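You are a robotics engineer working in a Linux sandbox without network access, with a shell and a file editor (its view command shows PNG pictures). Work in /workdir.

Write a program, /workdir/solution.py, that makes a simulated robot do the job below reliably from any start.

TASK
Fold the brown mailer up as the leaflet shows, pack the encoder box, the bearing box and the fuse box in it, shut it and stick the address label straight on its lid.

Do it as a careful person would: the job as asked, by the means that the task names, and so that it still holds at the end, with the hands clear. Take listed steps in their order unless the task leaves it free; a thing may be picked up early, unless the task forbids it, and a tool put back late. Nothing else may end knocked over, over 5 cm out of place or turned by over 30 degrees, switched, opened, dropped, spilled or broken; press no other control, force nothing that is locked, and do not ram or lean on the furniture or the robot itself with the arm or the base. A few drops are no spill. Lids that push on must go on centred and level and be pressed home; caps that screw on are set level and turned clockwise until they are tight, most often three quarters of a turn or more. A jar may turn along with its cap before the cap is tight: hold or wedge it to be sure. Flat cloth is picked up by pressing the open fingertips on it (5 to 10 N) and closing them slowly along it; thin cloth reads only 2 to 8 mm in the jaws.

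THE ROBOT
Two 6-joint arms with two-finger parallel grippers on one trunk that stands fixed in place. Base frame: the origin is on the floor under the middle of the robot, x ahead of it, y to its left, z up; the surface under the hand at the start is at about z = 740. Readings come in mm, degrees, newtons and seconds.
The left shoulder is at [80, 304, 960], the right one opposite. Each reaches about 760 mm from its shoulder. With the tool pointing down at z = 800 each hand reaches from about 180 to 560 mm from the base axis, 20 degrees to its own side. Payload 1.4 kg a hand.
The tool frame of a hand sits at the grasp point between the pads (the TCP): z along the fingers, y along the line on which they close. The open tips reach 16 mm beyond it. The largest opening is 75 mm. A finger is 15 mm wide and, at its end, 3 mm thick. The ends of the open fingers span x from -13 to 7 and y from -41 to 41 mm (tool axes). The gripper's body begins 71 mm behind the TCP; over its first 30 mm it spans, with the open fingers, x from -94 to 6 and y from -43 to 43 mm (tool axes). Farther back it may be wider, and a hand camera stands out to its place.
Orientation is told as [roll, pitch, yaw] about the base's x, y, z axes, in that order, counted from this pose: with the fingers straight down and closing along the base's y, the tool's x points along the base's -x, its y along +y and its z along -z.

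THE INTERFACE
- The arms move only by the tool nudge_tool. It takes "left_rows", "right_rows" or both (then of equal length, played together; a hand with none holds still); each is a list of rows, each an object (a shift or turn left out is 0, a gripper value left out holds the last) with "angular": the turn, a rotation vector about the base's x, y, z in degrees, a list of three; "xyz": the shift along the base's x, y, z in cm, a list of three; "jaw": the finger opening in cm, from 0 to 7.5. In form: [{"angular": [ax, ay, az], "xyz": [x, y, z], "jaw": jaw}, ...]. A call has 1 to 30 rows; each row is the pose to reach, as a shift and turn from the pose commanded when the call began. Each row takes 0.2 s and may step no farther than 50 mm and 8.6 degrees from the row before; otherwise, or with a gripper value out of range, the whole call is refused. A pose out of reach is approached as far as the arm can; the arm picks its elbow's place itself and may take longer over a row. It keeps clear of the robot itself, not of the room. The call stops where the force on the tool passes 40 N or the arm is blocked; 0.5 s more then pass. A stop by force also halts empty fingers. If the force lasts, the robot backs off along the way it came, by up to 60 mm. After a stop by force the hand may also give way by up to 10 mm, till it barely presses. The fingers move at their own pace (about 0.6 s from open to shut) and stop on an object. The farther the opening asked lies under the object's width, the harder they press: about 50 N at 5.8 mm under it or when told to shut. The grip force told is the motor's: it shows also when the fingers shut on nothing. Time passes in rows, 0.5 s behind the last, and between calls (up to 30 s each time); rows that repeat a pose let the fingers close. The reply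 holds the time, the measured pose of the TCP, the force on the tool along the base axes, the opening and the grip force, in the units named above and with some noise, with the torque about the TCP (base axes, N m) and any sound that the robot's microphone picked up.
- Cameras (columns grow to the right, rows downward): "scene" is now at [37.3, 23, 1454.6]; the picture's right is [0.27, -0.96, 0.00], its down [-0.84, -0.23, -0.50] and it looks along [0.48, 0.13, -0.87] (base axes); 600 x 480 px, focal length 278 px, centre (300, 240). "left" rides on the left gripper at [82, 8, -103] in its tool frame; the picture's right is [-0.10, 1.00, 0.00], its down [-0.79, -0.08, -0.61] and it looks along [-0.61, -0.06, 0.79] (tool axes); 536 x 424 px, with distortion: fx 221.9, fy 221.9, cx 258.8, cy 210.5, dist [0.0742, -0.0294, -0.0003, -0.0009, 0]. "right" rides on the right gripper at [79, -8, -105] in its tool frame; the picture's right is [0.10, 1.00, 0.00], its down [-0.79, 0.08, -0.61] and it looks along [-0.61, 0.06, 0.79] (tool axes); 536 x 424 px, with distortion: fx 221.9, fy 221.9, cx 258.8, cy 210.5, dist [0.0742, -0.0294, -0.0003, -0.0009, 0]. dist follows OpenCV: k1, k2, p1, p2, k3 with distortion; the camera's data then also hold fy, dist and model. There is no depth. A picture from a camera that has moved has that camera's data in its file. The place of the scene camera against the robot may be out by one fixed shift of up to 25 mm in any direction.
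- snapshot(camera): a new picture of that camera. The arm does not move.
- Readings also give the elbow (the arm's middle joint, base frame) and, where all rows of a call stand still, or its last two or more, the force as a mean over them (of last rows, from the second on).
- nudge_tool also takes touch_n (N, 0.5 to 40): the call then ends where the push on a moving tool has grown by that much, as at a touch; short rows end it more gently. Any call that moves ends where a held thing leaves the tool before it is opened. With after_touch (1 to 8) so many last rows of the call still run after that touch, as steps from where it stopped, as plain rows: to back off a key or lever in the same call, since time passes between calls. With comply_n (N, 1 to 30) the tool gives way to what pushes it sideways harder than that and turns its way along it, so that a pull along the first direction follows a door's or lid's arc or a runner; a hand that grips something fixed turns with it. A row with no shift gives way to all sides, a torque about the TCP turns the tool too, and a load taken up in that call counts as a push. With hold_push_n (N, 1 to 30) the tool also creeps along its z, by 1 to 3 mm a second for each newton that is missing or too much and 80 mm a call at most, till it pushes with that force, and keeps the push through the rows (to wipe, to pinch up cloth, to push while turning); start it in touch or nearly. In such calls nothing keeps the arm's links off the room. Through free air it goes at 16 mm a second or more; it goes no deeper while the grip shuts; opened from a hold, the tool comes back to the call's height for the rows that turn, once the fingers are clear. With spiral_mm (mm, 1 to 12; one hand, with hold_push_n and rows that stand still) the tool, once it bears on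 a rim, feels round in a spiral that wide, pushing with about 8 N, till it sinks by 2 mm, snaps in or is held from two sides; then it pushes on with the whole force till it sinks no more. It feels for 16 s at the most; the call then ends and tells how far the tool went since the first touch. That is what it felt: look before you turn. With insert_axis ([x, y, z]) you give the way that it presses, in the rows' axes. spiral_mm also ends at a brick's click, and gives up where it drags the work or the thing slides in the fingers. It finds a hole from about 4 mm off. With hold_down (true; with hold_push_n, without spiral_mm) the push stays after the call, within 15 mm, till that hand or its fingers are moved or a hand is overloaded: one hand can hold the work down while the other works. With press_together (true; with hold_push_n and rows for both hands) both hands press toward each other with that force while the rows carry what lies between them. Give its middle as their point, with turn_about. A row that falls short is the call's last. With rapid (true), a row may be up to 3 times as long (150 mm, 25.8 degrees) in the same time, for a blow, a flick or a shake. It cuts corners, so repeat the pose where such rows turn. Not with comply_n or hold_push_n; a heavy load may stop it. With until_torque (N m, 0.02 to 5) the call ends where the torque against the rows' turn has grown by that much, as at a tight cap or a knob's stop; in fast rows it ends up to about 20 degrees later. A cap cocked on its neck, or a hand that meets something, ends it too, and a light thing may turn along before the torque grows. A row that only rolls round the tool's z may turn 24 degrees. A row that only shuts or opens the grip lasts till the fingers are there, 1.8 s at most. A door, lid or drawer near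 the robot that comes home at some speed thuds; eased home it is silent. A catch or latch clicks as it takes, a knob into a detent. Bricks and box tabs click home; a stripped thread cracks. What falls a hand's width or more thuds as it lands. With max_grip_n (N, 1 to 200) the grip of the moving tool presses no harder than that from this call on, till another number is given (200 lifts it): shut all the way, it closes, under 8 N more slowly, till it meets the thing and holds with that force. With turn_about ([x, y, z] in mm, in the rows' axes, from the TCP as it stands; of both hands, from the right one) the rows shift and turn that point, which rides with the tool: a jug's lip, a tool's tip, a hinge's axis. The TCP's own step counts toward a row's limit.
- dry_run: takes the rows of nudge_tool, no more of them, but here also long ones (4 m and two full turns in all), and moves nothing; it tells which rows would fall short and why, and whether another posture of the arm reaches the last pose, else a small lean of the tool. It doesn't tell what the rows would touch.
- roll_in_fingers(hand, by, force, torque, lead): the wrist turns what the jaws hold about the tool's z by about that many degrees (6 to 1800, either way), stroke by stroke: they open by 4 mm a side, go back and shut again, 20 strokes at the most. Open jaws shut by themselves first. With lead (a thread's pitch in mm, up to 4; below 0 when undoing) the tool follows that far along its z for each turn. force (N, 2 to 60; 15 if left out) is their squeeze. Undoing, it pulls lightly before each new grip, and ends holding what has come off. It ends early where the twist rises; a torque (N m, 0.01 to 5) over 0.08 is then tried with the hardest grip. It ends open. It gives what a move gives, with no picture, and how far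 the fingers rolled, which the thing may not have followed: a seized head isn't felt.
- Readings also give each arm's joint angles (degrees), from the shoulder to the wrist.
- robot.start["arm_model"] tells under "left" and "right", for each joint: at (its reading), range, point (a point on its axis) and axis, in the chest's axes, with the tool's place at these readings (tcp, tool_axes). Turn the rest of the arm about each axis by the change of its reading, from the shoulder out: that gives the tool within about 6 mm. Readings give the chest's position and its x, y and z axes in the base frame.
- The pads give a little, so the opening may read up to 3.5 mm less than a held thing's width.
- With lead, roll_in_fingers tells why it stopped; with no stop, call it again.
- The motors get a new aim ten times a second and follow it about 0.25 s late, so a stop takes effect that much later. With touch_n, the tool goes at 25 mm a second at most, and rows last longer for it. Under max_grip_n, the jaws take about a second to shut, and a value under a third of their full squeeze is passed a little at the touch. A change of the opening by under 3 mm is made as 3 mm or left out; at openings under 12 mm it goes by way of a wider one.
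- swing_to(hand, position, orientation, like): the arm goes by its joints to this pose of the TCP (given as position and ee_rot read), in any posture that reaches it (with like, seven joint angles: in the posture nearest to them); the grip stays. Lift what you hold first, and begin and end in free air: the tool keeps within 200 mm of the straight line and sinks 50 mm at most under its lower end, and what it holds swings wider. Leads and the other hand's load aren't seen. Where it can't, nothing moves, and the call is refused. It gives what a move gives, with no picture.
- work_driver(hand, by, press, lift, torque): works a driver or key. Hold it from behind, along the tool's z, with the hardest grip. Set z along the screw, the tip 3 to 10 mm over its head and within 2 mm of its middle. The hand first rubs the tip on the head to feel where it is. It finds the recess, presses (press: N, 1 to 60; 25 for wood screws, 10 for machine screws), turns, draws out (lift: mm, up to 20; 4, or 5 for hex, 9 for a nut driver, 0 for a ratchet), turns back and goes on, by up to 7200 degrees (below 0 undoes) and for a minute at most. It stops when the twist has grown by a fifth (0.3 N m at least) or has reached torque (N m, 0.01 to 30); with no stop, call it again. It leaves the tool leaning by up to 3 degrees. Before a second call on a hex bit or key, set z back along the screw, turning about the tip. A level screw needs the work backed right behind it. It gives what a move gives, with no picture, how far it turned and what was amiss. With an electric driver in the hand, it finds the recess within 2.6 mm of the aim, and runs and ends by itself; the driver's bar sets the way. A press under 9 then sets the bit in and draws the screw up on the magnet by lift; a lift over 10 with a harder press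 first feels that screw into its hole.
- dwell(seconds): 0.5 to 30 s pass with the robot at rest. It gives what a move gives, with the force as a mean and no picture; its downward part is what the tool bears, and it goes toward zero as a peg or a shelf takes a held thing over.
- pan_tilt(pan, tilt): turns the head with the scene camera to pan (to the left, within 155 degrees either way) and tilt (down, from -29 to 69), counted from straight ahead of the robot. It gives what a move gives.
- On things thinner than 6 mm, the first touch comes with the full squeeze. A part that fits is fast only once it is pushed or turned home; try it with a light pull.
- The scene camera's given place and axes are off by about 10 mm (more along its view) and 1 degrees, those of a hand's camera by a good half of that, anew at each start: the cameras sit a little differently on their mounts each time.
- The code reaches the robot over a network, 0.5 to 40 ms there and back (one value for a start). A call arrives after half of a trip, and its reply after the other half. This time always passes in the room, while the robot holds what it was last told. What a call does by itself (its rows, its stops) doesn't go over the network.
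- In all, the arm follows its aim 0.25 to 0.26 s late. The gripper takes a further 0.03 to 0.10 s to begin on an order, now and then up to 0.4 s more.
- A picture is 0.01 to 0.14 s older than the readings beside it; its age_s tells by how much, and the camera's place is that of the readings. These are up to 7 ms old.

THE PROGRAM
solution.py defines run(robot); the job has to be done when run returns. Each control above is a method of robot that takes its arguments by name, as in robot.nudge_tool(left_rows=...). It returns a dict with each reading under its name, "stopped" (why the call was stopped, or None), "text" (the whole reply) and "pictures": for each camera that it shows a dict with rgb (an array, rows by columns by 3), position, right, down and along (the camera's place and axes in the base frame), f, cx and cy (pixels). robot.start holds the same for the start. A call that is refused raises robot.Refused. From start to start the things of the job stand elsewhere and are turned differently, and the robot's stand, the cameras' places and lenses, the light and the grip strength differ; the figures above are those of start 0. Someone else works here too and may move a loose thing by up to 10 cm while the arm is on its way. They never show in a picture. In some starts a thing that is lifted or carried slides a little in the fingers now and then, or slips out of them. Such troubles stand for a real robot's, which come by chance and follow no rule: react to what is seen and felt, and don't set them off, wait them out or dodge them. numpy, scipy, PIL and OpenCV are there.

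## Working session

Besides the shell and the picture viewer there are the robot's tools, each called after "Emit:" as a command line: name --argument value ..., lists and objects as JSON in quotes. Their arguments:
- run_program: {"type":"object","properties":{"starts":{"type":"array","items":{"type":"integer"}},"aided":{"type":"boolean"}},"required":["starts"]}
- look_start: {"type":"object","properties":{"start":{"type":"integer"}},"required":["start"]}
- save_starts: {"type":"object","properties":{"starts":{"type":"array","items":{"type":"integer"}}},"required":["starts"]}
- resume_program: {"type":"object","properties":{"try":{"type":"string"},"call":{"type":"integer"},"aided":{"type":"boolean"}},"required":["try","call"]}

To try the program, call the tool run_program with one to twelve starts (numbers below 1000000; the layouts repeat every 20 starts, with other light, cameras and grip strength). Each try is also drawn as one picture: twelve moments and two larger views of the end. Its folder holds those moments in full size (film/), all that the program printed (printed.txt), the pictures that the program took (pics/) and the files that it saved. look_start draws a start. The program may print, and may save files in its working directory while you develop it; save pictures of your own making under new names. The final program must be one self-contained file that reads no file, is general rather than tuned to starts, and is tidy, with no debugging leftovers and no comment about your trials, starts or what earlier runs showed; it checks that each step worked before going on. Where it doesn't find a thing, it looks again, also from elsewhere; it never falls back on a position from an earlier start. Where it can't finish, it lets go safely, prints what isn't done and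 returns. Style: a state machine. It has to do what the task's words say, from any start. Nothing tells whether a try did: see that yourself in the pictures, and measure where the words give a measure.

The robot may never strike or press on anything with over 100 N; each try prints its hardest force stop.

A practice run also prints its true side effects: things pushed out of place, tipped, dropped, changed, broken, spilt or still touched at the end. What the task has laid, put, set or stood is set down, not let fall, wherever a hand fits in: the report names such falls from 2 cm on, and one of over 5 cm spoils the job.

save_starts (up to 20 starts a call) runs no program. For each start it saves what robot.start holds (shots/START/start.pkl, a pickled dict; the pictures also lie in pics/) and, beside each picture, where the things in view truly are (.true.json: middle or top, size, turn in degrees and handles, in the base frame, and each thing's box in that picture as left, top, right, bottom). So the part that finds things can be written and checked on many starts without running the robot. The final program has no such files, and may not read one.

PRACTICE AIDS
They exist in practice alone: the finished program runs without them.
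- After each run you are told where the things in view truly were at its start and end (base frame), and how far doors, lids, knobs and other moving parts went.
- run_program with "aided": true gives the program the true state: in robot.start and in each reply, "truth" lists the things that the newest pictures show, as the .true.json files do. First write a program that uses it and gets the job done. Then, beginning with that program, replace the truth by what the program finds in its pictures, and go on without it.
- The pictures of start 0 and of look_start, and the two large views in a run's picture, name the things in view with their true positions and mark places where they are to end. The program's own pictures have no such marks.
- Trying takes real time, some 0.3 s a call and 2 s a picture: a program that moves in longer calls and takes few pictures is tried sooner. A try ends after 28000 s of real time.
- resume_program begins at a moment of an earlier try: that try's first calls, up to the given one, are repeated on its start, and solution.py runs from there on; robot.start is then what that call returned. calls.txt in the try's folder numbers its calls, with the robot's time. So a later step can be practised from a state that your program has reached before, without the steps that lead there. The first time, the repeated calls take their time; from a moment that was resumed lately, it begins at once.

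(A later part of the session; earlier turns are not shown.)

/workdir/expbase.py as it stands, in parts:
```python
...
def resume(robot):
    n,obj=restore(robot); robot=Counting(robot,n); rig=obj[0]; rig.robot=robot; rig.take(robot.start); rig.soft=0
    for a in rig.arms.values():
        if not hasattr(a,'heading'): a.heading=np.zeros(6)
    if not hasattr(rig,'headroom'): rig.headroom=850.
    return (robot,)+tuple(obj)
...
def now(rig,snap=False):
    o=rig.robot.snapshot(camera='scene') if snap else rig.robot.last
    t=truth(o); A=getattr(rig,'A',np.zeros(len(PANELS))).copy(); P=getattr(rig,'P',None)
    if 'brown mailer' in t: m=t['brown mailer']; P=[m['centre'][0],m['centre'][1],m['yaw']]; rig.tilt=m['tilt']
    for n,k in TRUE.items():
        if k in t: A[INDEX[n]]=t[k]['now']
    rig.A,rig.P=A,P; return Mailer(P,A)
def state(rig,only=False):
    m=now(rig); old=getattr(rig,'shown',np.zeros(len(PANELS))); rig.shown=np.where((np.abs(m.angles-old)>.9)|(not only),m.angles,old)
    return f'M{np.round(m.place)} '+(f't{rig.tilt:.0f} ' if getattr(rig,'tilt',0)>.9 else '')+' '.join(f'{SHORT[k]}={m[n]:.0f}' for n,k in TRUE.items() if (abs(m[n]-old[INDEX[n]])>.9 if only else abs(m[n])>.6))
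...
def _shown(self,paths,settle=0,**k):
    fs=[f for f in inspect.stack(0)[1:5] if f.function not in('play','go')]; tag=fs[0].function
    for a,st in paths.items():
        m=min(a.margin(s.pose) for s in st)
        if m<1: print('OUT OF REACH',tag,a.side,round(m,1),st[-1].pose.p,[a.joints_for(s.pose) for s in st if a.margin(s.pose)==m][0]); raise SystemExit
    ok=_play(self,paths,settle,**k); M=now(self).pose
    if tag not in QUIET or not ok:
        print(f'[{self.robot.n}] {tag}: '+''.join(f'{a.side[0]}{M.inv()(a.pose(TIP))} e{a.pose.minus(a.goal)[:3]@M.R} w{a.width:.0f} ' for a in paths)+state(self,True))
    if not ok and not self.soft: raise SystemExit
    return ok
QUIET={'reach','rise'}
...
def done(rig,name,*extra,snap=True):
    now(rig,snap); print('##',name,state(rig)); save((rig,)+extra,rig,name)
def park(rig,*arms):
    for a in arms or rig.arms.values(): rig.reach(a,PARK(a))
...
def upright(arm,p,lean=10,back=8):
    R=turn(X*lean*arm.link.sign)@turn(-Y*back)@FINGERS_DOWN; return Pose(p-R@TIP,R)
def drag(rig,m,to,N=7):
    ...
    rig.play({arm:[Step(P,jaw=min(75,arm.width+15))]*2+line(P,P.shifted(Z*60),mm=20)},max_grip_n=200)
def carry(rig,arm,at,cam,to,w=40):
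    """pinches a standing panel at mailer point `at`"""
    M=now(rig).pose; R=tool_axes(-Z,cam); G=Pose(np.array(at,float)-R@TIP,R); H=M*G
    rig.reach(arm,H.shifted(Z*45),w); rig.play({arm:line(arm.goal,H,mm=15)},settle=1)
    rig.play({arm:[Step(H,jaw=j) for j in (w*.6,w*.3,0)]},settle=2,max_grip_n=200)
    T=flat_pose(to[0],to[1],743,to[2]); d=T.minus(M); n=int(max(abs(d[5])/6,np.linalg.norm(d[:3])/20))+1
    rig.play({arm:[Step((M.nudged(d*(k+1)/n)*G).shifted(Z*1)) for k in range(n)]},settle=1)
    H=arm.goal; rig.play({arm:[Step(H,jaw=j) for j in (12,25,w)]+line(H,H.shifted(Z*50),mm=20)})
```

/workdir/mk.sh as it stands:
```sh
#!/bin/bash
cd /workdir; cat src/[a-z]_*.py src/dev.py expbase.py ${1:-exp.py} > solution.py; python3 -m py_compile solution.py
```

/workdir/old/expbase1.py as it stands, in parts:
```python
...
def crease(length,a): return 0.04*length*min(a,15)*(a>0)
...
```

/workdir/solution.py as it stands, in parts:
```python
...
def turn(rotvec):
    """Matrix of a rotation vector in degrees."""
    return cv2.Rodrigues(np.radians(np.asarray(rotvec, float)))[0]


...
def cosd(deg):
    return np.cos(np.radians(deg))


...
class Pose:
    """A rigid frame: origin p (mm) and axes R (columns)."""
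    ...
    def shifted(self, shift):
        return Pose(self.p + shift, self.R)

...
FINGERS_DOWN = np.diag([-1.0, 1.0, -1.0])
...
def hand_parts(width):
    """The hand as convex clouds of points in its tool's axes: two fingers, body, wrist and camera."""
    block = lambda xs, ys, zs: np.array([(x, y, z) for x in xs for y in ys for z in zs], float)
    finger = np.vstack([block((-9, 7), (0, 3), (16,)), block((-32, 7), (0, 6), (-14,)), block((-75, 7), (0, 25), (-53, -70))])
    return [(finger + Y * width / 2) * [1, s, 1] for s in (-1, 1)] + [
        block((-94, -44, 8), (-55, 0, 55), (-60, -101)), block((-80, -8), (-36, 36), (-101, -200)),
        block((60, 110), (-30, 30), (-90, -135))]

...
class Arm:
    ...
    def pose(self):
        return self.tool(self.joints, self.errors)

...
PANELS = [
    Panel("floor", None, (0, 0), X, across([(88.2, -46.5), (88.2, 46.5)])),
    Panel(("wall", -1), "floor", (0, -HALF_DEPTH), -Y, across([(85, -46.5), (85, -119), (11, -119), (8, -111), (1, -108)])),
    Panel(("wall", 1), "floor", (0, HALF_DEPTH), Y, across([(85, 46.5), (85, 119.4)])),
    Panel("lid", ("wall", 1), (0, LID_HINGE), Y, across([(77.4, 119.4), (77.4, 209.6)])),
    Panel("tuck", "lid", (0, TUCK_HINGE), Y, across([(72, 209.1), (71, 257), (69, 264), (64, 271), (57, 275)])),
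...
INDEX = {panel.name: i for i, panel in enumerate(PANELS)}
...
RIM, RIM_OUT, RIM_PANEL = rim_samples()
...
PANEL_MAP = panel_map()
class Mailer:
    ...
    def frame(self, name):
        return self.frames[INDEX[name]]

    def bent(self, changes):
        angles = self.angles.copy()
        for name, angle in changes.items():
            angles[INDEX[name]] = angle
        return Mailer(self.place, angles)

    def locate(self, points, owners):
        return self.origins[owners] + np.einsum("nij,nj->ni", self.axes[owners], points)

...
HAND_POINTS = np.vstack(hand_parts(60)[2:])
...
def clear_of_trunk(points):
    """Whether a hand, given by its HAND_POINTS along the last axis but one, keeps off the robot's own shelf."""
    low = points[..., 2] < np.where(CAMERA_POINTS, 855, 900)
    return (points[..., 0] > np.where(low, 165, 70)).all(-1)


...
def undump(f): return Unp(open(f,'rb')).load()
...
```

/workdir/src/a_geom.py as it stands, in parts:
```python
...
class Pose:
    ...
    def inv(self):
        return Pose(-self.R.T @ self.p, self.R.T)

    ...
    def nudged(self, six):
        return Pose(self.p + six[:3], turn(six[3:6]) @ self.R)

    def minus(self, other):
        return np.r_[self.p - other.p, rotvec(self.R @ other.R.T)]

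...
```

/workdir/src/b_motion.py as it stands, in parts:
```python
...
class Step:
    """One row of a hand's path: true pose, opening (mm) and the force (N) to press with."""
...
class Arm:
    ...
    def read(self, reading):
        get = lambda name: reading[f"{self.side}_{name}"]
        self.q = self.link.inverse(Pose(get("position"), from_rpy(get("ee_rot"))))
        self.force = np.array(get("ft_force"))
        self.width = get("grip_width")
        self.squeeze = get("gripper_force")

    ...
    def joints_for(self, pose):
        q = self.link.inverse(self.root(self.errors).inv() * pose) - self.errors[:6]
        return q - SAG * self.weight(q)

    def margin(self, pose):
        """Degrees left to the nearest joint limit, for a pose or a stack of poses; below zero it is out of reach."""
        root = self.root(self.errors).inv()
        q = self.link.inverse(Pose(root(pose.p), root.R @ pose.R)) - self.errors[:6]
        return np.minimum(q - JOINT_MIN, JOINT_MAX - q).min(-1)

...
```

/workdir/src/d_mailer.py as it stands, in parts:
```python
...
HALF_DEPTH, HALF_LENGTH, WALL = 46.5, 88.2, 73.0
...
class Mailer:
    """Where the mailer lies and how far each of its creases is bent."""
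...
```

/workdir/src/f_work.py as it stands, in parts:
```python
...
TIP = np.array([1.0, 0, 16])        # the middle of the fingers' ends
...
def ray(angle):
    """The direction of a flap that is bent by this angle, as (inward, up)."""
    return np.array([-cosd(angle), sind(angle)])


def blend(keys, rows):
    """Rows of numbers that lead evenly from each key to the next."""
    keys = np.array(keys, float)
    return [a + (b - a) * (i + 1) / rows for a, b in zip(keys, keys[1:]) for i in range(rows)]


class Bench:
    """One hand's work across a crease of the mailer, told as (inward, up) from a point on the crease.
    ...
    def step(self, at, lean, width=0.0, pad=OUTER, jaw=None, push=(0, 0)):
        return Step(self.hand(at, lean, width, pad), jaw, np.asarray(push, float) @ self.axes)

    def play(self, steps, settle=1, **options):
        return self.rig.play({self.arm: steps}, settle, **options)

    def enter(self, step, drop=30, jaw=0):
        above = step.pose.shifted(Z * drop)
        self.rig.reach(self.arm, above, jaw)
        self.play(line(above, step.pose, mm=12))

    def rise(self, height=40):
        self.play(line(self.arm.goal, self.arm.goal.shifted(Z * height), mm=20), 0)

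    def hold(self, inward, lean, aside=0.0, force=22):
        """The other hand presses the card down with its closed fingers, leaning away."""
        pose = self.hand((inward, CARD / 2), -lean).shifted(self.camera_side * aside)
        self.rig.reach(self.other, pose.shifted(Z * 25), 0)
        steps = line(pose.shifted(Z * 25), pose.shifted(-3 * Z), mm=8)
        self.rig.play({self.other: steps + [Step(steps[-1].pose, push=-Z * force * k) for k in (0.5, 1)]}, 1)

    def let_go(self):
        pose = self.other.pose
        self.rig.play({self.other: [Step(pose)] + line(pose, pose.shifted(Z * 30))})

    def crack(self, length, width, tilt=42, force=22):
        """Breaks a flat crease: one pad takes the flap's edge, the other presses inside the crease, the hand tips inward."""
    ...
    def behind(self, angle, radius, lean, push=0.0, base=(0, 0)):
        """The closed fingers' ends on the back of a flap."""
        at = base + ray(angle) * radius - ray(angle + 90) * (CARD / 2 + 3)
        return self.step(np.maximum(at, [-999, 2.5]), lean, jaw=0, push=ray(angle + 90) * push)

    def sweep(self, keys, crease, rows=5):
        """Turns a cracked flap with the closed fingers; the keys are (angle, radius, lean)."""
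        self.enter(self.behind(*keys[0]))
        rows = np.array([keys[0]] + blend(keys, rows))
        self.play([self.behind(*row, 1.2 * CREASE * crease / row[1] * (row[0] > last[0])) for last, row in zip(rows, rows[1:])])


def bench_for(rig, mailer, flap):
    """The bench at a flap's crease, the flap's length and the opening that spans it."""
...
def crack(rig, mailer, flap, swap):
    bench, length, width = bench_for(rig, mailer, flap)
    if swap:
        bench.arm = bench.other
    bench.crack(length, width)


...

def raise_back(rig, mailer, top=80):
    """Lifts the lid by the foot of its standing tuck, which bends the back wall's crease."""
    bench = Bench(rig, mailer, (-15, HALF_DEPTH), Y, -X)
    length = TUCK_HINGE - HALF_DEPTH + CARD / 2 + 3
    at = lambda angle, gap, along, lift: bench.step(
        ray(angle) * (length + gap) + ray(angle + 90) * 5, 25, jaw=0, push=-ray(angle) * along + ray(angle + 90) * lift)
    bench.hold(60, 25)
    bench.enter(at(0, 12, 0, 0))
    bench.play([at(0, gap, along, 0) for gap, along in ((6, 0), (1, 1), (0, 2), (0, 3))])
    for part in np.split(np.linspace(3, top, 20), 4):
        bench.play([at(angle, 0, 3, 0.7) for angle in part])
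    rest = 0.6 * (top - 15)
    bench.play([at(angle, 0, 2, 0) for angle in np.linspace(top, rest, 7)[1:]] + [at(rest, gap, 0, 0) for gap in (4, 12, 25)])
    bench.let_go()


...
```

```bash
cd /workdir && python3 - <<'E'
s=open('src/f_work.py').read()
i=s.index('def raise_back')
s=s[:i]+'''def raise_back(rig, mailer):
    """Gets under the cracked tuck flap and lifts the lid by it, which bends the back wall's crease."""
    bench = Bench(rig, mailer, (-15, HALF_DEPTH), Y, -X)
    bench.hold(70, 30)
    bench.sweep([(0, 245, 38), (0, 208, 38), (35, 200, 38), (75, 190, 42), (93, 140, 42)], 170)
    bench.play([bench.behind(*row) for row in blend([(93, 140, 42), (55, 200, 42), (35, 260, 42)], 4)], 0)
    bench.let_go()


def raise_front(rig, mailer, top=92):
    bench = bench_for(rig, mailer, ("wall", -1))[0]
    bench.hold(48, 18)
    bench.sweep([(0, 90, 40), (0, 60, 40), (45, 58, 42), (top, 58, 42)], 170)
    bench.play([bench.behind(*row) for row in blend([(top, 58, 42), (35, 62, 42), (25, 90, 42)], 3)], 0)
    bench.rise()
    bench.let_go()
'''
s=s.replace("def hold(self, inward, lean, aside=0.0, force=22):","def hold(self, inward, lean, aside=0.0, force=18):")
open('src/f_work.py','w').write(s)
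E
cat > exp.py <<'E'
def main(robot):
    robot,rig,*_=resume(robot); L,R=rig.left,rig.right
    QUIET.update(['drag'])
    drag(rig,now(rig,1),(375,75,0)); print(state(rig)); park(rig,R)
    crack(rig,now(rig,1),'tuck',0)
    crack(rig,now(rig),('wall',-1),1); park(rig,L); done(rig,'cracked')
    raise_back(rig,now(rig)); park(rig,R); done(rig,'back')
    raise_front(rig,now(rig)); park(rig,R); done(rig,'front')
E
./mk.sh
```

```text
(no output)
```

Emit:
resume_program --try "092_start4" --call 56 --aided true

```text
start 4: the program ran to its end; ended at 137 s after 27 calls; force stops 0; side effects: parcel is still touched; picture: runs/095_start4/film.png
truly, at the start (base frame, mm): brown mailer middle [381.0, 39.0, 741.0], turned -94.0 degrees; encoder box middle [578.0, 373.0, 748.0], turned 28.0 degrees; brown mailer inside top [385.0, 39.0, 743.0], turned -94.0 degrees; bearing box middle [576.0, 457.0, 748.0], turned 180.0 degrees; fuse box middle [517.0, 258.0, 748.0], turned -120.0 degrees; address label middle [377.0, -287.0, 815.0], turned -67.0 degrees; label feeder middle [420.0, -268.0, 777.0], turned -67.0 degrees; brown mailer right inner wall middle [368.0, -165.0, 741.0], turned to -0.0 degrees (shut 90.0, open 0.0); brown mailer right wall top middle [371.0, -126.0, 741.0], turned to -0.0 degrees (shut 90.0, open 0.0); brown mailer right outer wall middle [373.0, -86.0, 741.0], turned to -0.0 degrees (shut 90.0, open 0.0); brown mailer right front ear middle [293.0, -61.0, 741.0], turned to -0.0 degrees (shut 90.0, open 0.0); brown mailer right back ear middle [456.0, -71.0, 741.0], turned to 0.0 degrees (shut 90.0, open 0.0); brown mailer left inner wall middle [394.0, 242.0, 741.0], turned to -0.0 degrees (shut 90.0, open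 0.0); brown mailer right lid wing middle [537.0, -74.0, 741.0], turned to 0.0 degrees (shut 90.0, open 0.0)
truly, at the end (base frame, mm): brown mailer middle [375.0, 64.0, 741.0], turned 0.0 degrees; encoder box middle [578.0, 373.0, 748.0], turned 28.0 degrees; brown mailer inside top [375.0, 68.0, 743.0], turned 0.0 degrees; bearing box middle [576.0, 457.0, 748.0], turned 180.0 degrees; fuse box middle [293.0, 559.0, 748.0], turned -154.0 degrees; brown mailer front wall middle [374.0, -17.0, 752.0], turned to 17.0 degrees (shut 90.0, open 0.0); brown mailer left front ear middle [269.0, -15.0, 752.0], turned to 0.3 degrees (shut 90.0, open 0.0); brown mailer left outer wall middle [250.0, 65.0, 741.0], turned to 0.0 degrees (shut 90.0, open 0.0); brown mailer back wall middle [375.0, 148.0, 742.0], turned to 0.0 degrees (shut 90.0, open 0.0); brown mailer right front ear middle [480.0, -16.0, 752.0], turned to 0.2 degrees (shut 90.0, open 0.0); brown mailer left back ear middle [270.0, 146.0, 742.0], turned to 0.3 degrees (shut 90.0, open 0.0); brown mailer right outer wall middle [500.0, 64.0, 742.0], turned to 0.1 degrees (shut 90.0, open 0.0); brown mailer left wall top middle [210.0, 65.0, 742.0], turned to -0.0 degrees (shut 90.0, open 0.0); brown mailer right back ear middle [481.0, 145.0, 742.0], turned to 0.5 degrees (shut 90.0, open 0.0); brown mailer right wall top middle [540.0, 63.0, 742.0], turned to 0.0 degrees (shut 90.0, open 0.0); brown mailer tuck flap middle [376.0, 305.0, 752.0], turned to 19.3 degrees (shut 90.0, open 0.0)
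truly, parts that move: brown mailer right inner wall turns from 90 (shut) to 0 (open) degrees: -0 at the start, -0 to 0.3 on the way, 0.2 at the end; brown mailer right wall top turns from 90 (shut) to 0 (open) degrees: -0 at the start, -0 to 0.6 on the way, 0 at the end; brown mailer right outer wall turns from 90 (shut) to 0 (open) degrees: -0 at the start, -0 to 0.1 on the way, 0.1 at the end; brown mailer right front ear turns from 90 (shut) to 0 (open) degrees: -0 at the start, -0 to 0.3 on the way, 0.2 at the end; brown mailer right back ear turns from 90 (shut) to 0 (open) degrees: 0 at the start, 0 to 0.5 on the way, 0.5 at the end; brown mailer left inner wall turns from 90 (shut) to 0 (open) degrees: -0 at the start, -0 to 0.1 on the way, 0 at the end; brown mailer right lid wing turns from 90 (shut) to 0 (open) degrees: 0 at the start, 0 to 0.4 on the way, 0.4 at the end; brown mailer left wall top turns from 90 (shut) to 0 (open) degrees: -0 at the start, -0 to 0.6 on the way, -0 at the end
restored /workdir/runs/092_start4/ck_56_dragged.pkl 1.8
M[375.  65.   0.] 
[65] enter: l[-14.2 246.3  12.5] e[ 0.8 -1.8 -0.8] w70 M[375.  65.   0.] 
[66] crack: l[-13.7 243.8  -0.2] e[ 1.3  7.1 -1.5] w70 M[375.  65.   0.] 
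[67] crack: l[-13.8 244.1  -1.9] e[ 1.2  0.3 -0.3] w70 M[375.  65.   0.] 
[68] crack: l[-13.8 242.7  -0.2] e[ 1.1  1.1 -0.6] w67 M[375.  66.   0.] T=2
[69] crack: l[-15.2 233.3  23.7] e[-0.  -0.6  1.4] w65 M[375.  66.   0.] T=45
[70] crack: l[-14.3 235.5  23.1] e[0.8 1.2 1.3] w62 M[375.  65.   0.] 
[71] crack: l[-13.4 249.5  63.9] e[1.5 1.4 1.6] w68 M[375.  65.   0.] T=19
[73] enter: l[-30.5 -90.4  11.7] e[-0.6 -0.7 -1.8] w74 M[375.  65.   0.] 
[74] crack: l[-29.5 -85.3   0.2] e[ 0.4 -7.1 -1.4] w75 M[375.  65.   0.] 
[75] crack: l[-29.1 -85.9  -1.4] e[ 0.8 -0.8  0.1] w74 M[375.  65.   0.] 
[76] crack: l[-29.1 -84.2   0.6] e[ 0.5 -0.3  0.1] w70 M[375.  64.   0.] F=1
[77] crack: l[-27.4 -75.2  25.5] e[ 2.2 -0.2  2.2] w70 M[375.  64.   0.] F=42
[78] crack: l[-28.5 -74.1  24.6] e[1.3 0.8 1.4] w70 M[375.  64.   0.] 
[79] crack: l[-26.7 -93.8  66.2] e[ 3.2 -4.6  2.6] w73 M[375.  64.   0.] F=17
## cracked M[375.  64.   0.] F=17 T=19
== checkpoint cracked: call 81 t=130.8
[83] hold: r[-19.6 -21.8  -1.1] e[-4.4  1.7  1.9] w0 M[375.  64.   0.] 
OUT OF REACH reach left 0.9 [361.  365.4 786.6] [-25.6  34.6  79.8  87.3  55.3 -29.2]
aborted
```

```bash
cd /workdir && python3 - <<'E'
s=open('expbase.py').read()
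s=s.replace("""[a.joints_for(s.pose) for s in st if a.margin(s.pose)==m][0]); raise SystemExit""","""[a.joints_for(s.pose) for s in st if a.margin(s.pose)==m][0])
        if m<-5: raise SystemExit""")
open('expbase.py','w').write(s)
E
cat > exp.py <<'E'
def main(robot):
    robot,rig,*_=resume(robot); L,R=rig.left,rig.right
    raise_back(rig,now(rig)); park(rig,R); done(rig,'back')
    rig.headroom=940
    raise_front(rig,now(rig)); park(rig,R); done(rig,'front')
E
./mk.sh
```

```text
(no output)
```

Emit:
resume_program --try "095_start4" --call 81 --aided true

```text
start 4: the program ran to its end; ended at 174 s after 19 calls; force stops 0; side effects: none; picture: runs/096_start4/film.png
truly, at the start (base frame, mm): brown mailer middle [381.0, 39.0, 741.0], turned -94.0 degrees; encoder box middle [578.0, 373.0, 748.0], turned 28.0 degrees; brown mailer inside top [385.0, 39.0, 743.0], turned -94.0 degrees; bearing box middle [576.0, 457.0, 748.0], turned 180.0 degrees; fuse box middle [517.0, 258.0, 748.0], turned -120.0 degrees; address label middle [377.0, -287.0, 815.0], turned -67.0 degrees; label feeder middle [420.0, -268.0, 777.0], turned -67.0 degrees; brown mailer right inner wall middle [368.0, -165.0, 741.0], turned to -0.0 degrees (shut 90.0, open 0.0); brown mailer right wall top middle [371.0, -126.0, 741.0], turned to -0.0 degrees (shut 90.0, open 0.0); brown mailer right outer wall middle [373.0, -86.0, 741.0], turned to -0.0 degrees (shut 90.0, open 0.0); brown mailer right front ear middle [293.0, -61.0, 741.0], turned to -0.0 degrees (shut 90.0, open 0.0); brown mailer right back ear middle [456.0, -71.0, 741.0], turned to 0.0 degrees (shut 90.0, open 0.0); brown mailer left inner wall middle [394.0, 242.0, 741.0], turned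 to -0.0 degrees (shut 90.0, open 0.0); brown mailer right lid wing middle [537.0, -74.0, 741.0], turned to 0.0 degrees (shut 90.0, open 0.0)
truly, at the end (base frame, mm): brown mailer middle [375.0, 64.0, 742.0], turned 0.0 degrees; encoder box middle [578.0, 373.0, 748.0], turned 28.0 degrees; brown mailer inside top [375.0, 68.0, 743.0], turned 0.0 degrees; bearing box middle [576.0, 457.0, 748.0], turned 180.0 degrees; address label middle [377.0, -287.0, 815.0], turned -67.0 degrees; brown mailer back wall middle [375.0, 140.0, 764.0], turned to 37.1 degrees (shut 90.0, open 0.0); brown mailer front wall middle [374.0, -11.0, 764.0], turned to 38.4 degrees (shut 90.0, open 0.0); brown mailer left back ear middle [270.0, 139.0, 763.0], turned to 0.3 degrees (shut 90.0, open 0.0); brown mailer left outer wall middle [250.0, 65.0, 742.0], turned to 0.0 degrees (shut 90.0, open 0.0); brown mailer left front ear middle [269.0, -9.0, 763.0], turned to 0.3 degrees (shut 90.0, open 0.0); brown mailer lid middle [376.0, 203.0, 814.0], turned to 2.8 degrees (shut 90.0, open 0.0); brown mailer left wall top middle [210.0, 65.0, 742.0], turned to -0.0 degrees (shut 90.0, open 0.0); brown mailer right back ear middle [481.0, 138.0, 763.0], turned to 0.5 degrees (shut 90.0, open 0.0); brown mailer right front ear middle [480.0, -10.0, 763.0], turned to 0.2 degrees (shut 90.0, open 0.0); brown mailer left lid wing middle [273.0, 203.0, 813.0], turned to 0.2 degrees (shut 90.0, open 0.0); brown mailer right outer wall middle [500.0, 63.0, 742.0], turned to 0.1 degrees (shut 90.0, open 0.0)
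truly, parts that move: brown mailer right inner wall turns from 90 (shut) to 0 (open) degrees: -0 at the start, -0 to -0 on the way, -0 at the end; brown mailer right wall top turns from 90 (shut) to 0 (open) degrees: -0 at the start, -0 to -0 on the way, 0 at the end; brown mailer right outer wall turns from 90 (shut) to 0 (open) degrees: -0 at the start, -0 to 0.1 on the way, 0.1 at the end; brown mailer right front ear turns from 90 (shut) to 0 (open) degrees: -0 at the start, -0 to 0.2 on the way, 0.2 at the end; brown mailer right back ear turns from 90 (shut) to 0 (open) degrees: 0 at the start, 0 to 0.5 on the way, 0.5 at the end; brown mailer left inner wall turns from 90 (shut) to 0 (open) degrees: -0 at the start, -0 to -0 on the way, 0 at the end; brown mailer right lid wing turns from 90 (shut) to 0 (open) degrees: 0 at the start, 0 to 0.4 on the way, 0.4 at the end; brown mailer lid turns from 90 (shut) to 0 (open) degrees: 0 at the start, -0.1 to 9.3 on the way, 2.8 at the end
restored /workdir/runs/095_start4/ck_81_cracked.pkl 0.3
[83] hold: r[-19.1 -21.   -0.9] e[-3.9  2.4  2.1] w0 M[375.  64.   0.] 
OUT OF REACH reach left 0.9 [361.  365.4 786.6] [-25.6  34.6  79.8  87.3  55.3 -29.2]
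[85] enter: l[-12.6 294.8   0. ] e[ 2.3  3.2 -0.8] w0 M[375.  64.   0.] 
[86] sweep: l[-17.   43.7 136.7] e[-1.8  0.  -1.9] w0 M[375.  64.   0.] B=88 Lid=9 T=21
[87] raise_back: l[-14.3 262.1 142.2] e[ 0.7  0.  -1.8] w0 M[375.  64.   0.] B=37 Lid=3
[88] let_go: r[-13.7 -19.8  31.8] e[5.  1.7 2.7] w0 M[375.  64.   0.] 
## back M[375.  64.   0.] F=17 B=37 Lid=3 T=20
== checkpoint back: call 90 t=153.3
OUT OF REACH reach left 0.9 [346.   70.4 783.2] [-23.   32.9  82.1  87.3  50.9 -27.5]
[92] hold: l[-29.2   0.2   1.4] e[ 0.8 -1.2  4.4] w0 M[375.  64.   0.] 
[94] enter: r[ -32.9 -137.3    0.5] e[-2.8 -0.8 -0.5] w0 M[375.  64.   0.] 
[95] sweep: r[-29.  -56.8  50.9] e[ 0.8 -7.4 -5.4] w0 M[375.  64.   0.] F=81
[96] raise_front: r[ -31.3 -130.3   30.3] e[-1.3 -0.3 -2.1] w0 M[375.  64.   0.] F=38
[98] let_go: l[-23.9  -2.9  34. ] e[ 4.9 -3.1  2.5] w0 M[375.  64.   0.] 
## front M[375.  64.   0.] F=38 B=37 Lid=3 T=20
== checkpoint front: call 100 t=173.6
```

```bash
cd /workdir && python3 - <<'E'
s=open('src/f_work.py').read()
s=s.replace("def raise_front(rig, mailer, top=92):","def raise_front(rig, mailer, top=116):")
s=s.replace("(45, 58, 42), (top, 58, 42)], 170)","(45, 58, 42), (85, 56, 42), (top, 56, 36)], 170)")
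s=s.replace("blend([(top, 58, 42), (35, 62, 42), (25, 90, 42)], 3)","blend([(top, 56, 36), (80, 58, 42), (45, 66, 42), (35, 90, 42)], 3)")
s=s.replace("(75, 190, 42), (93, 140, 42)], 170)","(75, 190, 42), (100, 130, 42)], 170)").replace("blend([(93, 140, 42), (55, 200, 42), (35, 260, 42)], 4)","blend([(100, 130, 42), (60, 200, 42), (38, 260, 42)], 4)")
s+='''

def pinch_front(rig, mailer, arm):
    """Takes the leaning front wall between the fingers and sets it upright."""
    bench = bench_for(rig, mailer, ("wall", -1))[0]
    bench.arm, angle = arm, mailer["wall", -1]
    at = lambda angle, lean, width: bench.step(ray(angle) * 38, lean, jaw=width)
    bench.enter(at(angle, 15, 60), drop=60, jaw=60)
    bench.play([at(*row) for row in blend([(angle, 15, 60), (75, 15, 8), (75, 15, 0)], 4)], 2)
    bench.play([Step(at(a, 90 - a, 0).pose, push=-3 * Z) for a in (80, 85, 90)])
    return bench


def carry(rig, arm, start, end):
    """Slides the mailer, which the hand holds, from one pose to another."""
    grip, way = start.inv() * arm.goal, end.minus(start)
    n = int(max(abs(way[5]) / 6, np.linalg.norm(way[:3]) / 20)) + 1
    rig.play({arm: [Step(start.nudged(way * (k + 1) / n) * grip) for k in range(n)]}, 1)


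def drop_front(rig, mailer, arm, angle=50):
    bench = bench_for(rig, mailer, ("wall", -1))[0]
    bench.arm = arm
    bench.play([bench.step(ray(a) * 38, 0, jaw=width) for a, width in blend([(90, 0), (80, 25), (angle, 70)], 3)])
    bench.rise(70)
'''
open('src/f_work.py','w').write(s)
s=open('expbase.py').read()
i=s.index('def carry(');s=s[:i]
open('expbase.py','w').write(s)
E
cat > exp.py <<'E'
def main(robot):
    robot,rig,*_=resume(robot); L,R=rig.left,rig.right
    raise_back(rig,now(rig)); park(rig,R); done(rig,'back')
    rig.headroom=940
    raise_front(rig,now(rig)); park(rig,R); done(rig,'front')
    m=now(rig); rig.headroom=850; pinch_front(rig,m,L); to=Mailer((410,90,-90),m.angles); carry(rig,L,m.pose,to.pose); drop_front(rig,to,L); done(rig,'turned')
E
./mk.sh
```

```text
(no output)
```

Emit:
resume_program --try "095_start4" --call 81 --aided true

```text
start 4: the program ran to its end; ended at 190 s after 27 calls; force stops 0; side effects: none; picture: runs/097_start4/film.png
truly, at the start (base frame, mm): brown mailer middle [381.0, 39.0, 741.0], turned -94.0 degrees; encoder box middle [578.0, 373.0, 748.0], turned 28.0 degrees; brown mailer inside top [385.0, 39.0, 743.0], turned -94.0 degrees; bearing box middle [576.0, 457.0, 748.0], turned 180.0 degrees; fuse box middle [517.0, 258.0, 748.0], turned -120.0 degrees; address label middle [377.0, -287.0, 815.0], turned -67.0 degrees; label feeder middle [420.0, -268.0, 777.0], turned -67.0 degrees; brown mailer right inner wall middle [368.0, -165.0, 741.0], turned to -0.0 degrees (shut 90.0, open 0.0); brown mailer right wall top middle [371.0, -126.0, 741.0], turned to -0.0 degrees (shut 90.0, open 0.0); brown mailer right outer wall middle [373.0, -86.0, 741.0], turned to -0.0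 degrees (shut 90.0, open 0.0); brown mailer right front ear middle [293.0, -61.0, 741.0], turned to -0.0 degrees (shut 90.0, open 0.0); brown mailer right back ear middle [456.0, -71.0, 741.0], turned to 0.0 degrees (shut 90.0, open 0.0); brown mailer left inner wall middle [394.0, 242.0, 741.0], turned to -0.0 degrees (shut 90.0, open 0.0); brown mailer right lid wing middle [537.0, -74.0, 741.0], turned to 0.0 degrees (shut 90.0, open 0.0)
truly, at the end (base frame, mm): brown mailer middle [414.0, 91.0, 769.0], turned -87.0 degrees; encoder box middle [578.0, 373.0, 748.0], turned 28.0 degrees; brown mailer inside top [418.0, 91.0, 768.0], turned -87.0 degrees; bearing box middle [576.0, 457.0, 748.0], turned 180.0 degrees; fuse box middle [293.0, 559.0, 748.0], turned -154.0 degrees; address label middle [377.0, -287.0, 815.0], turned -67.0 degrees; brown mailer front wall middle [375.0, 89.0, 832.0], turned to 52.7 degrees (shut 90.0, open 0.0); brown mailer left front ear middle [369.0, 194.0, 831.0], turned to 0.3 degrees (shut 90.0, open 0.0); brown mailer right front ear middle [381.0, -16.0, 831.0], turned to 0.2 degrees (shut 90.0, open 0.0); brown mailer left outer wall middle [406.0, 216.0, 769.0], turned to 0.1 degrees (shut 90.0, open 0.0); brown mailer left wall top middle [404.0, 256.0, 769.0], turned to -0.0 degrees (shut 90.0, open 0.0); label feeder middle [420.0, -268.0, 777.0], turned -67.0 degrees; brown mailer back wall middle [488.0, 96.0, 742.0], turned to 35.2 degrees (shut 90.0, open 0.0); brown mailer right outer wall middle [421.0, -34.0, 769.0], turned to 0.0 degrees (shut 90.0, open 0.0); brown mailer left back ear middle [480.0, 201.0, 742.0], turned to 0.3 degrees (shut 90.0, open 0.0); brown mailer left inner wall middle [402.0, 295.0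, 769.0], turned to -0.0 degrees (shut 90.0, open 0.0)
truly, parts that move: brown mailer right inner wall turns from 90 (shut) to 0 (open) degrees: -0 at the start, -0 to -0 on the way, -0 at the end; brown mailer right wall top turns from 90 (shut) to 0 (open) degrees: -0 at the start, -0 to -0 on the way, 0 at the end; brown mailer right outer wall turns from 90 (shut) to 0 (open) degrees: -0 at the start, -0 to 0.1 on the way, 0 at the end; brown mailer right front ear turns from 90 (shut) to 0 (open) degrees: -0 at the start, -0 to 0.2 on the way, 0.2 at the end; brown mailer right back ear turns from 90 (shut) to 0 (open) degrees: 0 at the start, 0 to 0.5 on the way, 0.5 at the end; brown mailer left inner wall turns from 90 (shut) to 0 (open) degrees: -0 at the start, -0 to -0 on the way, -0 at the end; brown mailer right lid wing turns from 90 (shut) to 0 (open) degrees: 0 at the start, 0 to 0.4 on the way, 0.4 at the end; brown mailer tuck flap turns from 90 (shut) to 0 (open) degrees: 19.3 at the start, 19.3 to 21.1 on the way, 20.5 at the end
restored /workdir/runs/095_start4/ck_81_cracked.pkl 0.3
[83] hold: r[-19.5 -21.9  -1. ] e[-4.3  1.5  2. ] w0 M[375.  64.   0.] 
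OUT OF REACH reach left 0.9 [361.  365.4 786.6] [-25.6  34.6  79.8  87.3  55.3 -29.2]
[85] enter: l[-12.7 293.7   0. ] e[ 2.2  2.1 -0.9] w0 M[375.  64.   0.] 
[86] sweep: l[-16.4  29.  125.4] e[-1.3  0.7 -2. ] w0 M[375.  64.   0.] B=96 Lid=8 T=21
[87] raise_back: l[-15.3 254.4 153.5] e[-0.4  0.3 -1.6] w0 M[375.  64.   0.] B=41 Lid=2
[88] let_go: r[-13.4 -20.   32.5] e[5.6 1.9 3.3] w0 M[375.  64.   0.] 
## back M[375.  64.   0.] F=17 B=41 Lid=2 T=20
== checkpoint back: call 90 t=153.3
[92] hold: l[-30.1  -0.5   1.7] e[-0.1 -2.   4.7] w0 M[375.  64.   0.] 
[94] enter: r[ -30.7 -137.     0.1] e[-0.8 -0.5 -0.9] w0 M[375.  64.   0.] 
[95] sweep: r[-31.2 -32.3  46.7] e[-1.2 -6.1 -3.9] w0 M[375.  64.   0.] F=107
[96] raise_front: r[ -30.1 -121.9   45.3] e[-0.1  0.9 -1.1] w0 M[375.  64.   0.] F=53
[98] let_go: l[-24.6  -3.4  35.1] e[ 5.  -2.8  3.4] w0 M[375.  64.   0.] 
## front M[375.  64.   0.] F=53 B=41 Lid=2 T=20
== checkpoint front: call 100 t=175.0
OUT OF REACH reach left -3.4 [346.   -9.6 847.2] [45.  63.1 39.8 91.6 98.8 47.7]
OUT OF REACH enter left -0.2 [346.   -9.6 787.2] [45.  63.2 42.9 88.3 98.8 47.7]
[102] enter: l[-31.  -71.2  27.8] e[-1.  -1.6 -1. ] w60 M[375.  64.   0.] 
[103] pinch_front: l[-29.5 -52.5  34.6] e[-0.5 -1.1 -0.6] w3 M[374.  59.   0.] t6 F=69 B=38
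[104] pinch_front: l[-30.5 -48.   29.6] e[-1.4  7.5 -6.9] w3 M[373.  74.   1.] t3 F=84
[105] carry: l[-28.9 -46.6  37.7] e[-0.1  1.5  1.2] w3 M[412.  92. -89.] t8 F=81
[106] drop_front: l[-29.1 -78.   26.5] e[ 0.2  0.4 -1.1] w70 M[418.  92. -89.] t18 F=53 B=35
## turned M[414.  91. -87.] t36 F=53 B=35 Lid=2 T=20
== checkpoint turned: call 108 t=190.1
```

```bash
cd /workdir && python3 - <<'E'
s=open('src/f_work.py').read()
i=s.index('def raise_back'); j=s.index('def raise_front')
s=s[:i]+'''def raise_back(rig, mailer):
    """Gets under the cracked tuck flap and lifts the lid by it, which bends the back wall's crease."""
    bench = Bench(rig, mailer, (-15, HALF_DEPTH), Y, -X)
    bench.hold(80, 40)
    bench.sweep([(0, 245, 38), (0, 208, 38), (35, 200, 38), (75, 170, 42), (100, 120, 40), (131, 105, 36)], 170)
    bench.play([bench.behind(*row) for row in blend([(131, 105, 36), (90, 130, 42), (58, 190, 42), (48, 240, 42)], 3)], 0)
    bench.let_go()


'''+s[j:]
s=s.replace("at(angle, 15, 60), drop","at(angle, 10, 60), drop").replace("[(angle, 15, 60), (75, 15, 8), (75, 15, 0)]","[(angle, 10, 60), (80, 10, 8), (80, 10, 0)]")
s=s.replace("[Step(at(a, 90 - a, 0).pose, push=-3 * Z) for a in (80, 85, 90)]","[Step(at(a, 90 - a, 0).pose.shifted(-5 * Z), push=-3 * Z) for a in (83, 87, 90)]")
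s=s.replace("bench.play([bench.step(ray(a) * 38, 0, jaw=width)","bench.play([bench.step(ray(a) * 33, 0, jaw=width)")
open('src/f_work.py','w').write(s)
E
cat > t4.py <<'E'
from solution import *
from scipy.spatial import ConvexHull
_g=np.array([(u,v,-1.5) for u in np.arange(-243,244,6.) for v in np.arange(-119,276,6.)]); _o=PANEL_MAP[((_g[:,1]+300)*2).astype(int),((_g[:,0]+300)*2).astype(int)]
SKIN,SKIN_PANEL=np.vstack([_g[_o>=0],RIM]),np.r_[_o[_o>=0],RIM_PANEL]
_H={}
def hulls(w):
    w=round(w)
    if w not in _H: _H[w]=[ConvexHull(p).equations for p in hand_parts(w)]
    return _H[w]
PARTS=['f-','f+','body','wrist','cam']
def clear(pose,w,m,skip=(),pts=None):
    keep=~np.isin(SKIN_PANEL,[INDEX[k] for k in skip]); q=pose.inv()(m.locate(SKIN[keep],SKIN_PANEL[keep]) if pts is None else pts)
    D=np.array([(q@h[:,:3].T+h[:,3]).max(1) for h in hulls(w)])-1.5; i,j=np.unravel_index(D.argmin(),D.shape)
    low=min(pose(p)[:,2].min() for p in hand_parts(w)[2:])-740
    return D[i,j],PARTS[i],PANELS[SKIN_PANEL[keep][j]].name,low
def load(f):
    n,t,l,r,obj=undump(f); return obj[0]
E
cat > t5.py <<'E'
from t4 import *
import itertools
rig=load('runs/097_start4/ck_100_front.pkl'); L=rig.left
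def lean_axes(out,back,yaw): return turn(X*-out)@turn(-Y*back)@turn(Z*yaw)@FINGERS_DOWN   # base axes: top to the left by out, toward robot by back
for s,place in((-1,(410,90,-90)),(1,(410,90,90))):
  for e in(-1,1):
    m0=Mailer(place).bent({('wall',-1):53,('wall',1):58,'tuck':20})
    res=[]
    for out,back,yaw in itertools.product((20,30,40,47),(-35,-20,-10,0,10,20,35),(-60,-40,-20,0,20,40,60)):
        R=lean_axes(out,back,yaw); sc=[]
        for psi in(0,40,80,110):
            k=min(psi/15,1); m=m0.bent({('wall',e):m0['wall',e]+16*k*max(cosd(psi),0),('ear',s,e):psi}); F=m.frame(('ear',s,e)); n=F.R[:,2]
            half=8*abs(n@R[:,0])+3*abs(n@R[:,1]); P=Pose(F([s*118,e*(46.5+35),-3-half])-R@TIP,R)
            mg=L.margin(P); 
            if mg<3 or not clear_of_trunk(P(HAND_POINTS)): sc=None; break
            c=clear(P,0,m,[('ear',s,e)]); c2=clear(P.shifted(-n*6),0,m,[k.name for k in PANELS if k.name!=('ear',s,e)])
            sc.append((min(c[0],c[3]-5,c2[0]*3),c[1],c[2],round(c2[0],1),round(mg)))
        if sc: res.append((min(x[0] for x in sc),out,back,yaw,sc))
    res.sort(key=lambda r:-r[0]); print(s,e)
    for r in res[:5]: print('  ',round(r[0],1),r[1:4],[(round(x[0]),)+x[1:] for x in r[4]])
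E
./mk.sh; python3 t5.py | sed 's/np.float64//g'
```

```text
-1 -1
   9.9 (40, 35, 40) [(10, 'f+', ('wall', -1), (3.3), 16), (15, 'f-', ('wall', -1), (5.1), 22), (15, 'f+', ('wall', -1), (5.0), 22), (14, 'f+', ('wall', -1), (5.4), 21)]
   4.1 (30, 35, 60) [(4, 'f-', ('wall', -1), (1.4), 13), (14, 'f-', ('wall', -1), (4.8), 19), (18, 'f+', ('wall', -1), (6.2), 20), (13, 'f+', ('wall', -1), (6.3), 20)]
   1.9 (47, 20, 40) [(2, 'body', ('inner', -1), (1.6), 34), (15, 'body', ('inner', -1), (5.4), 39), (16, 'body', ('inner', -1), (5.2), 39), (17, 'body', ('inner', -1), (5.7), 37)]
   1.6 (47, 35, 40) [(2, 'f-', ('wall', -1), (3.6), 17), (17, 'f-', ('wall', -1), (5.8), 22), (17, 'body', ('inner', -1), (6.0), 22), (13, 'f+', ('wall', -1), (5.7), 21)]
   0.2 (20, 35, 60) [(0, 'f-', ('wall', -1), (0.1), 13), (16, 'f-', ('wall', -1), (5.3), 19), (18, 'f+', ('wall', -1), (6.5), 21), (13, 'f+', ('wall', -1), (6.2), 21)]
-1 1
   -3.4 (47, 10, 40) [(-3, 'body', ('wing', -1), (-1.1), 40), (13, 'body', ('wing', -1), (6.7), 40), (13, 'body', ('wing', -1), (5.5), 40), (3, 'body', ('wing', -1), (4.5), 40)]
   -3.6 (40, 0, 60) [(-4, 'body', ('wing', -1), (-1.2), 34), (-1, 'body', ('wing', -1), (5.9), 38), (5, 'body', ('wing', -1), (4.9), 41), (-1, 'body', ('wing', -1), (4.5), 43)]
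   -7.1 (47, 0, 60) [(-7, 'body', ('wing', -1), (0.6), 32), (5, 'body', ('wing', -1), (5.6), 36), (8, 'body', ('wing', -1), (6.1), 40), (0, 'body', ('wing', -1), (5.3), 40)]
   -7.7 (47, 10, 60) [(-8, 'body', ('inner', -1), (-2.1), 40), (5, 'body', ('inner', -1), (5.9), 40), (10, 'body', ('inner', -1), (5.6), 40), (11, 'body', ('inner', -1), (5.3), 40)]
   -9.1 (40, 10, 60) [(-9, 'body', ('wing', -1), (-3.0), 47), (8, 'body', ('wing', -1), (5.8), 47), (15, 'body', ('wing', -1), (4.9), 47), (10, 'body', ('wing', -1), (4.8), 47)]
1 -1
   4.7 (40, -10, 40) [(5, 'f+', ('wall', -1), (2.4), 5), (18, 'f-', ('outer', 1), (5.9), 14), (13, 'f+', ('wall', -1), (4.3), 17), (10, 'f-', ('wall', -1), (5.2), 19)]
   0.8 (40, -10, 60) [(1, 'f-', ('wall', -1), (0.3), 9), (20, 'f+', ('wall', -1), (6.6), 16), (18, 'f+', ('wall', -1), (6.1), 19), (14, 'f-', ('wall', -1), (4.7), 22)]
   -1.1 (30, -10, 40) [(-1, 'f+', ('wall', -1), (-0.4), 9), (20, 'f+', ('wall', -1), (6.7), 16), (16, 'f+', ('wall', -1), (5.5), 19), (11, 'f-', ('wall', -1), (4.9), 20)]
   -3.6 (47, -10, -40) [(-4, 'f+', ('wall', -1), (-1.2), 4), (18, 'f-', ('outer', 1), (5.8), 13), (12, 'f+', ('wall', -1), (4.1), 15), (12, 'f+', ('wall', -1), (4.1), 18)]
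   -3.7 (47, 0, 20) [(-4, 'f-', ('outer', 1), (-1.2), 28), (17, 'f+', ('wall', -1), (5.7), 32), (16, 'f-', ('wall', -1), (5.5), 36), (15, 'f-', ('wall', -1), (5.4), 40)]
1 1
   2.5 (47, 20, 40) [(4, 'cam', ('wing', 1), (2.0), 34), (13, 'cam', ('wing', 1), (5.2), 40), (6, 'cam', ('wing', 1), (5.1), 40), (2, 'cam', ('wing', 1), (5.1), 39)]
   1.4 (47, 10, 40) [(1, 'body', ('inner', 1), (0.5), 39), (13, 'body', ('inner', 1), (5.6), 40), (13, 'cam', ('wing', 1), (5.1), 40), (3, 'cam', ('wing', 1), (5.6), 40)]
   0.2 (47, 35, 40) [(4, 'body', ('wing', 1), (3.7), 18), (10, 'body', ('wing', 1), (4.8), 23), (6, 'cam', ('wing', 1), (4.5), 23), (0, 'body', ('wing', 1), (5.5), 22)]
   -2.4 (47, 20, 20) [(-2, 'body', ('wing', 1), (-0.8), 34), (14, 'cam', ('wing', 1), (4.6), 40), (5, 'cam', ('wing', 1), (5.1), 41), (1, 'cam', ('wing', 1), (5.0), 40)]
   -4.9 (40, 10, 40) [(-5, 'cam', ('wing', 1), (-1.6), 45), (14, 'cam', ('wing', 1), (5.6), 47), (11, 'cam', ('wing', 1), (5.5), 47), (7, 'cam', ('wing', 1), (5.3), 47)]
```

Emit:
resume_program --try "095_start4" --call 81 --aided true

```text
start 4: the program ran to its end; ended at 191 s after 27 calls; force stops 0; side effects: none; picture: runs/098_start4/film.png
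truly, at the start (base frame, mm): brown mailer middle [381.0, 39.0, 741.0], turned -94.0 degrees; encoder box middle [578.0, 373.0, 748.0], turned 28.0 degrees; brown mailer inside top [385.0, 39.0, 743.0], turned -94.0 degrees; bearing box middle [576.0, 457.0, 748.0], turned 180.0 degrees; fuse box middle [517.0, 258.0, 748.0], turned -120.0 degrees; address label middle [377.0, -287.0, 815.0], turned -67.0 degrees; label feeder middle [420.0, -268.0, 777.0], turned -67.0 degrees; brown mailer right inner wall middle [368.0, -165.0, 741.0], turned to -0.0 degrees (shut 90.0, open 0.0); brown mailer right wall top middle [371.0, -126.0, 741.0], turned to -0.0 degrees (shut 90.0, open 0.0); brown mailer right outer wall middle [373.0, -86.0, 741.0], turned to -0.0 degrees (shut 90.0, open 0.0); brown mailer right front ear middle [293.0, -61.0, 741.0], turned to -0.0 degrees (shut 90.0, open 0.0); brown mailer right back ear middle [456.0, -71.0, 741.0], turned to 0.0 degrees (shut 90.0, open 0.0); brown mailer left inner wall middle [394.0, 242.0, 741.0], turned to -0.0 degrees (shut 90.0, open 0.0); brown mailer right lid wing middle [537.0, -74.0, 741.0], turned to 0.0 degrees (shut 90.0, open 0.0)
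truly, at the end (base frame, mm): brown mailer middle [434.0, 89.0, 741.0], turned -90.0 degrees; encoder box middle [578.0, 373.0, 748.0], turned 28.0 degrees; brown mailer inside top [438.0, 89.0, 743.0], turned -90.0 degrees; bearing box middle [576.0, 457.0, 748.0], turned 180.0 degrees; fuse box middle [293.0, 559.0, 748.0], turned -154.0 degrees; address label middle [377.0, -287.0, 815.0], turned -67.0 degrees; brown mailer front wall middle [366.0, 89.0, 771.0], turned to 53.4 degrees (shut 90.0, open 0.0); brown mailer left front ear middle [366.0, 194.0, 770.0], turned to 0.3 degrees (shut 90.0, open 0.0); brown mailer right front ear middle [367.0, -17.0, 770.0], turned to 0.2 degrees (shut 90.0, open 0.0); brown mailer left outer wall middle [433.0, 214.0, 742.0], turned to 0.0 degrees (shut 90.0, open 0.0); label feeder middle [420.0, -268.0, 777.0], turned -67.0 degrees; brown mailer left wall top middle [433.0, 254.0, 742.0], turned to -0.0 degrees (shut 90.0, open 0.0); brown mailer back wall middle [517.0, 89.0, 742.0], turned to 1.1 degrees (shut 90.0, open 0.0); brown mailer right outer wall middle [434.0, -36.0, 742.0], turned to 0.0 degrees (shut 90.0, open 0.0); brown mailer left back ear middle [515.0, 195.0, 742.0], turned to 0.3 degrees (shut 90.0, open 0.0); brown mailer left inner wall middle [433.0, 293.0, 742.0], turned to -0.0 degrees (shut 90.0, open 0.0)
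truly, parts that move: brown mailer right inner wall turns from 90 (shut) to 0 (open) degrees: -0 at the start, -0 to -0 on the way, -0 at the end; brown mailer right wall top turns from 90 (shut) to 0 (open) degrees: -0 at the start, -0 to -0 on the way, -0 at the end; brown mailer right outer wall turns from 90 (shut) to 0 (open) degrees: -0 at the start, -0 to 0.5 on the way, 0 at the end; brown mailer right front ear turns from 90 (shut) to 0 (open) degrees: -0 at the start, -0 to 0.2 on the way, 0.2 at the end; brown mailer right back ear turns from 90 (shut) to 0 (open) degrees: 0 at the start, 0 to 0.5 on the way, 0.5 at the end; brown mailer left inner wall turns from 90 (shut) to 0 (open) degrees: -0 at the start, -0 to -0 on the way, -0 at the end; brown mailer right lid wing turns from 90 (shut) to 0 (open) degrees: 0 at the start, 0 to 0.4 on the way, 0.4 at the end; brown mailer tuck flap turns from 90 (shut) to 0 (open) degrees: 19.3 at the start, 19.3 to 27.2 on the way, 20.9 at the end
restored /workdir/runs/095_start4/ck_81_cracked.pkl 0.3
[83] hold: r[-17.9 -32.1  -0.9] e[-2.8  1.3  2. ] w0 M[375.  64.   0.] 
OUT OF REACH reach left 0.9 [361.  365.4 786.6] [-25.6  34.6  79.8  87.3  55.3 -29.2]
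[85] enter: l[-13.3 293.5  -0.2] e[ 1.7  1.9 -1.1] w0 M[375.  64.   0.] 
[86] sweep: l[-17.1 -22.9  82.2] e[-2.4 -3.4  1.3] w0 M[375.  64.  -1.] B=4 Lid=125 T=27
[87] raise_back: l[-17.1 209.8 173.2] e[ 1.4 -0.4 -0.6] w0 M[375.  64.  -1.] B=1 Lid=63 T=21
[88] let_go: r[-10.3 -30.4  33.9] e[6.4 2.6 4.8] w0 M[375.  64.  -1.] 
## back M[375.  64.  -1.] F=17 B=1 Lid=63 T=21
== checkpoint back: call 90 t=153.9
[92] hold: l[-29.4   0.4   1.4] e[ 0.6 -1.   4.4] w0 M[375.  64.  -1.] 
[94] enter: r[ -31.  -137.1    1.3] e[-1.  -0.6  0.3] w0 M[375.  64.  -1.] 
[95] sweep: r[-30.6 -31.5  47.6] e[-0.7 -5.3 -3.1] w0 M[375.  64.  -1.] F=108
[96] raise_front: r[ -30.1 -121.4   45.6] e[-0.   1.3 -0.9] w0 M[375.  64.  -1.] F=54
[98] let_go: l[-24.9  -2.8  34.8] e[ 4.1 -3.1  3.3] w0 M[375.  64.  -1.] 
## front M[375.  64.  -1.] F=54 B=1 Lid=63 T=21
== checkpoint front: call 100 t=175.3
[102] enter: l[-30.7 -71.7  27.7] e[-0.7 -2.4 -1.3] w60 M[375.  64.  -1.] 
[103] pinch_front: l[-32.6 -51.9  36.2] e[-0.6 -0.7  0.2] w2 M[377.  62.  -1.] t2 F=78
[104] pinch_front: l[-32.5 -47.5  34.1] e[-1.5 -1.1  2.6] w2 M[376.  64.  -1.] F=89
[105] carry: l[-31.4 -46.9  33.9] e[1.4 4.8 2.4] w2 M[416.  88. -89.] 
[106] drop_front: l[-31.8 -90.2  22.4] e[-0.8  1.5 -1.4] w70 M[434.  89. -90.] F=53
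## turned M[434.  89. -90.] F=53 B=1 Lid=63 T=21
== checkpoint turned: call 108 t=190.5
```

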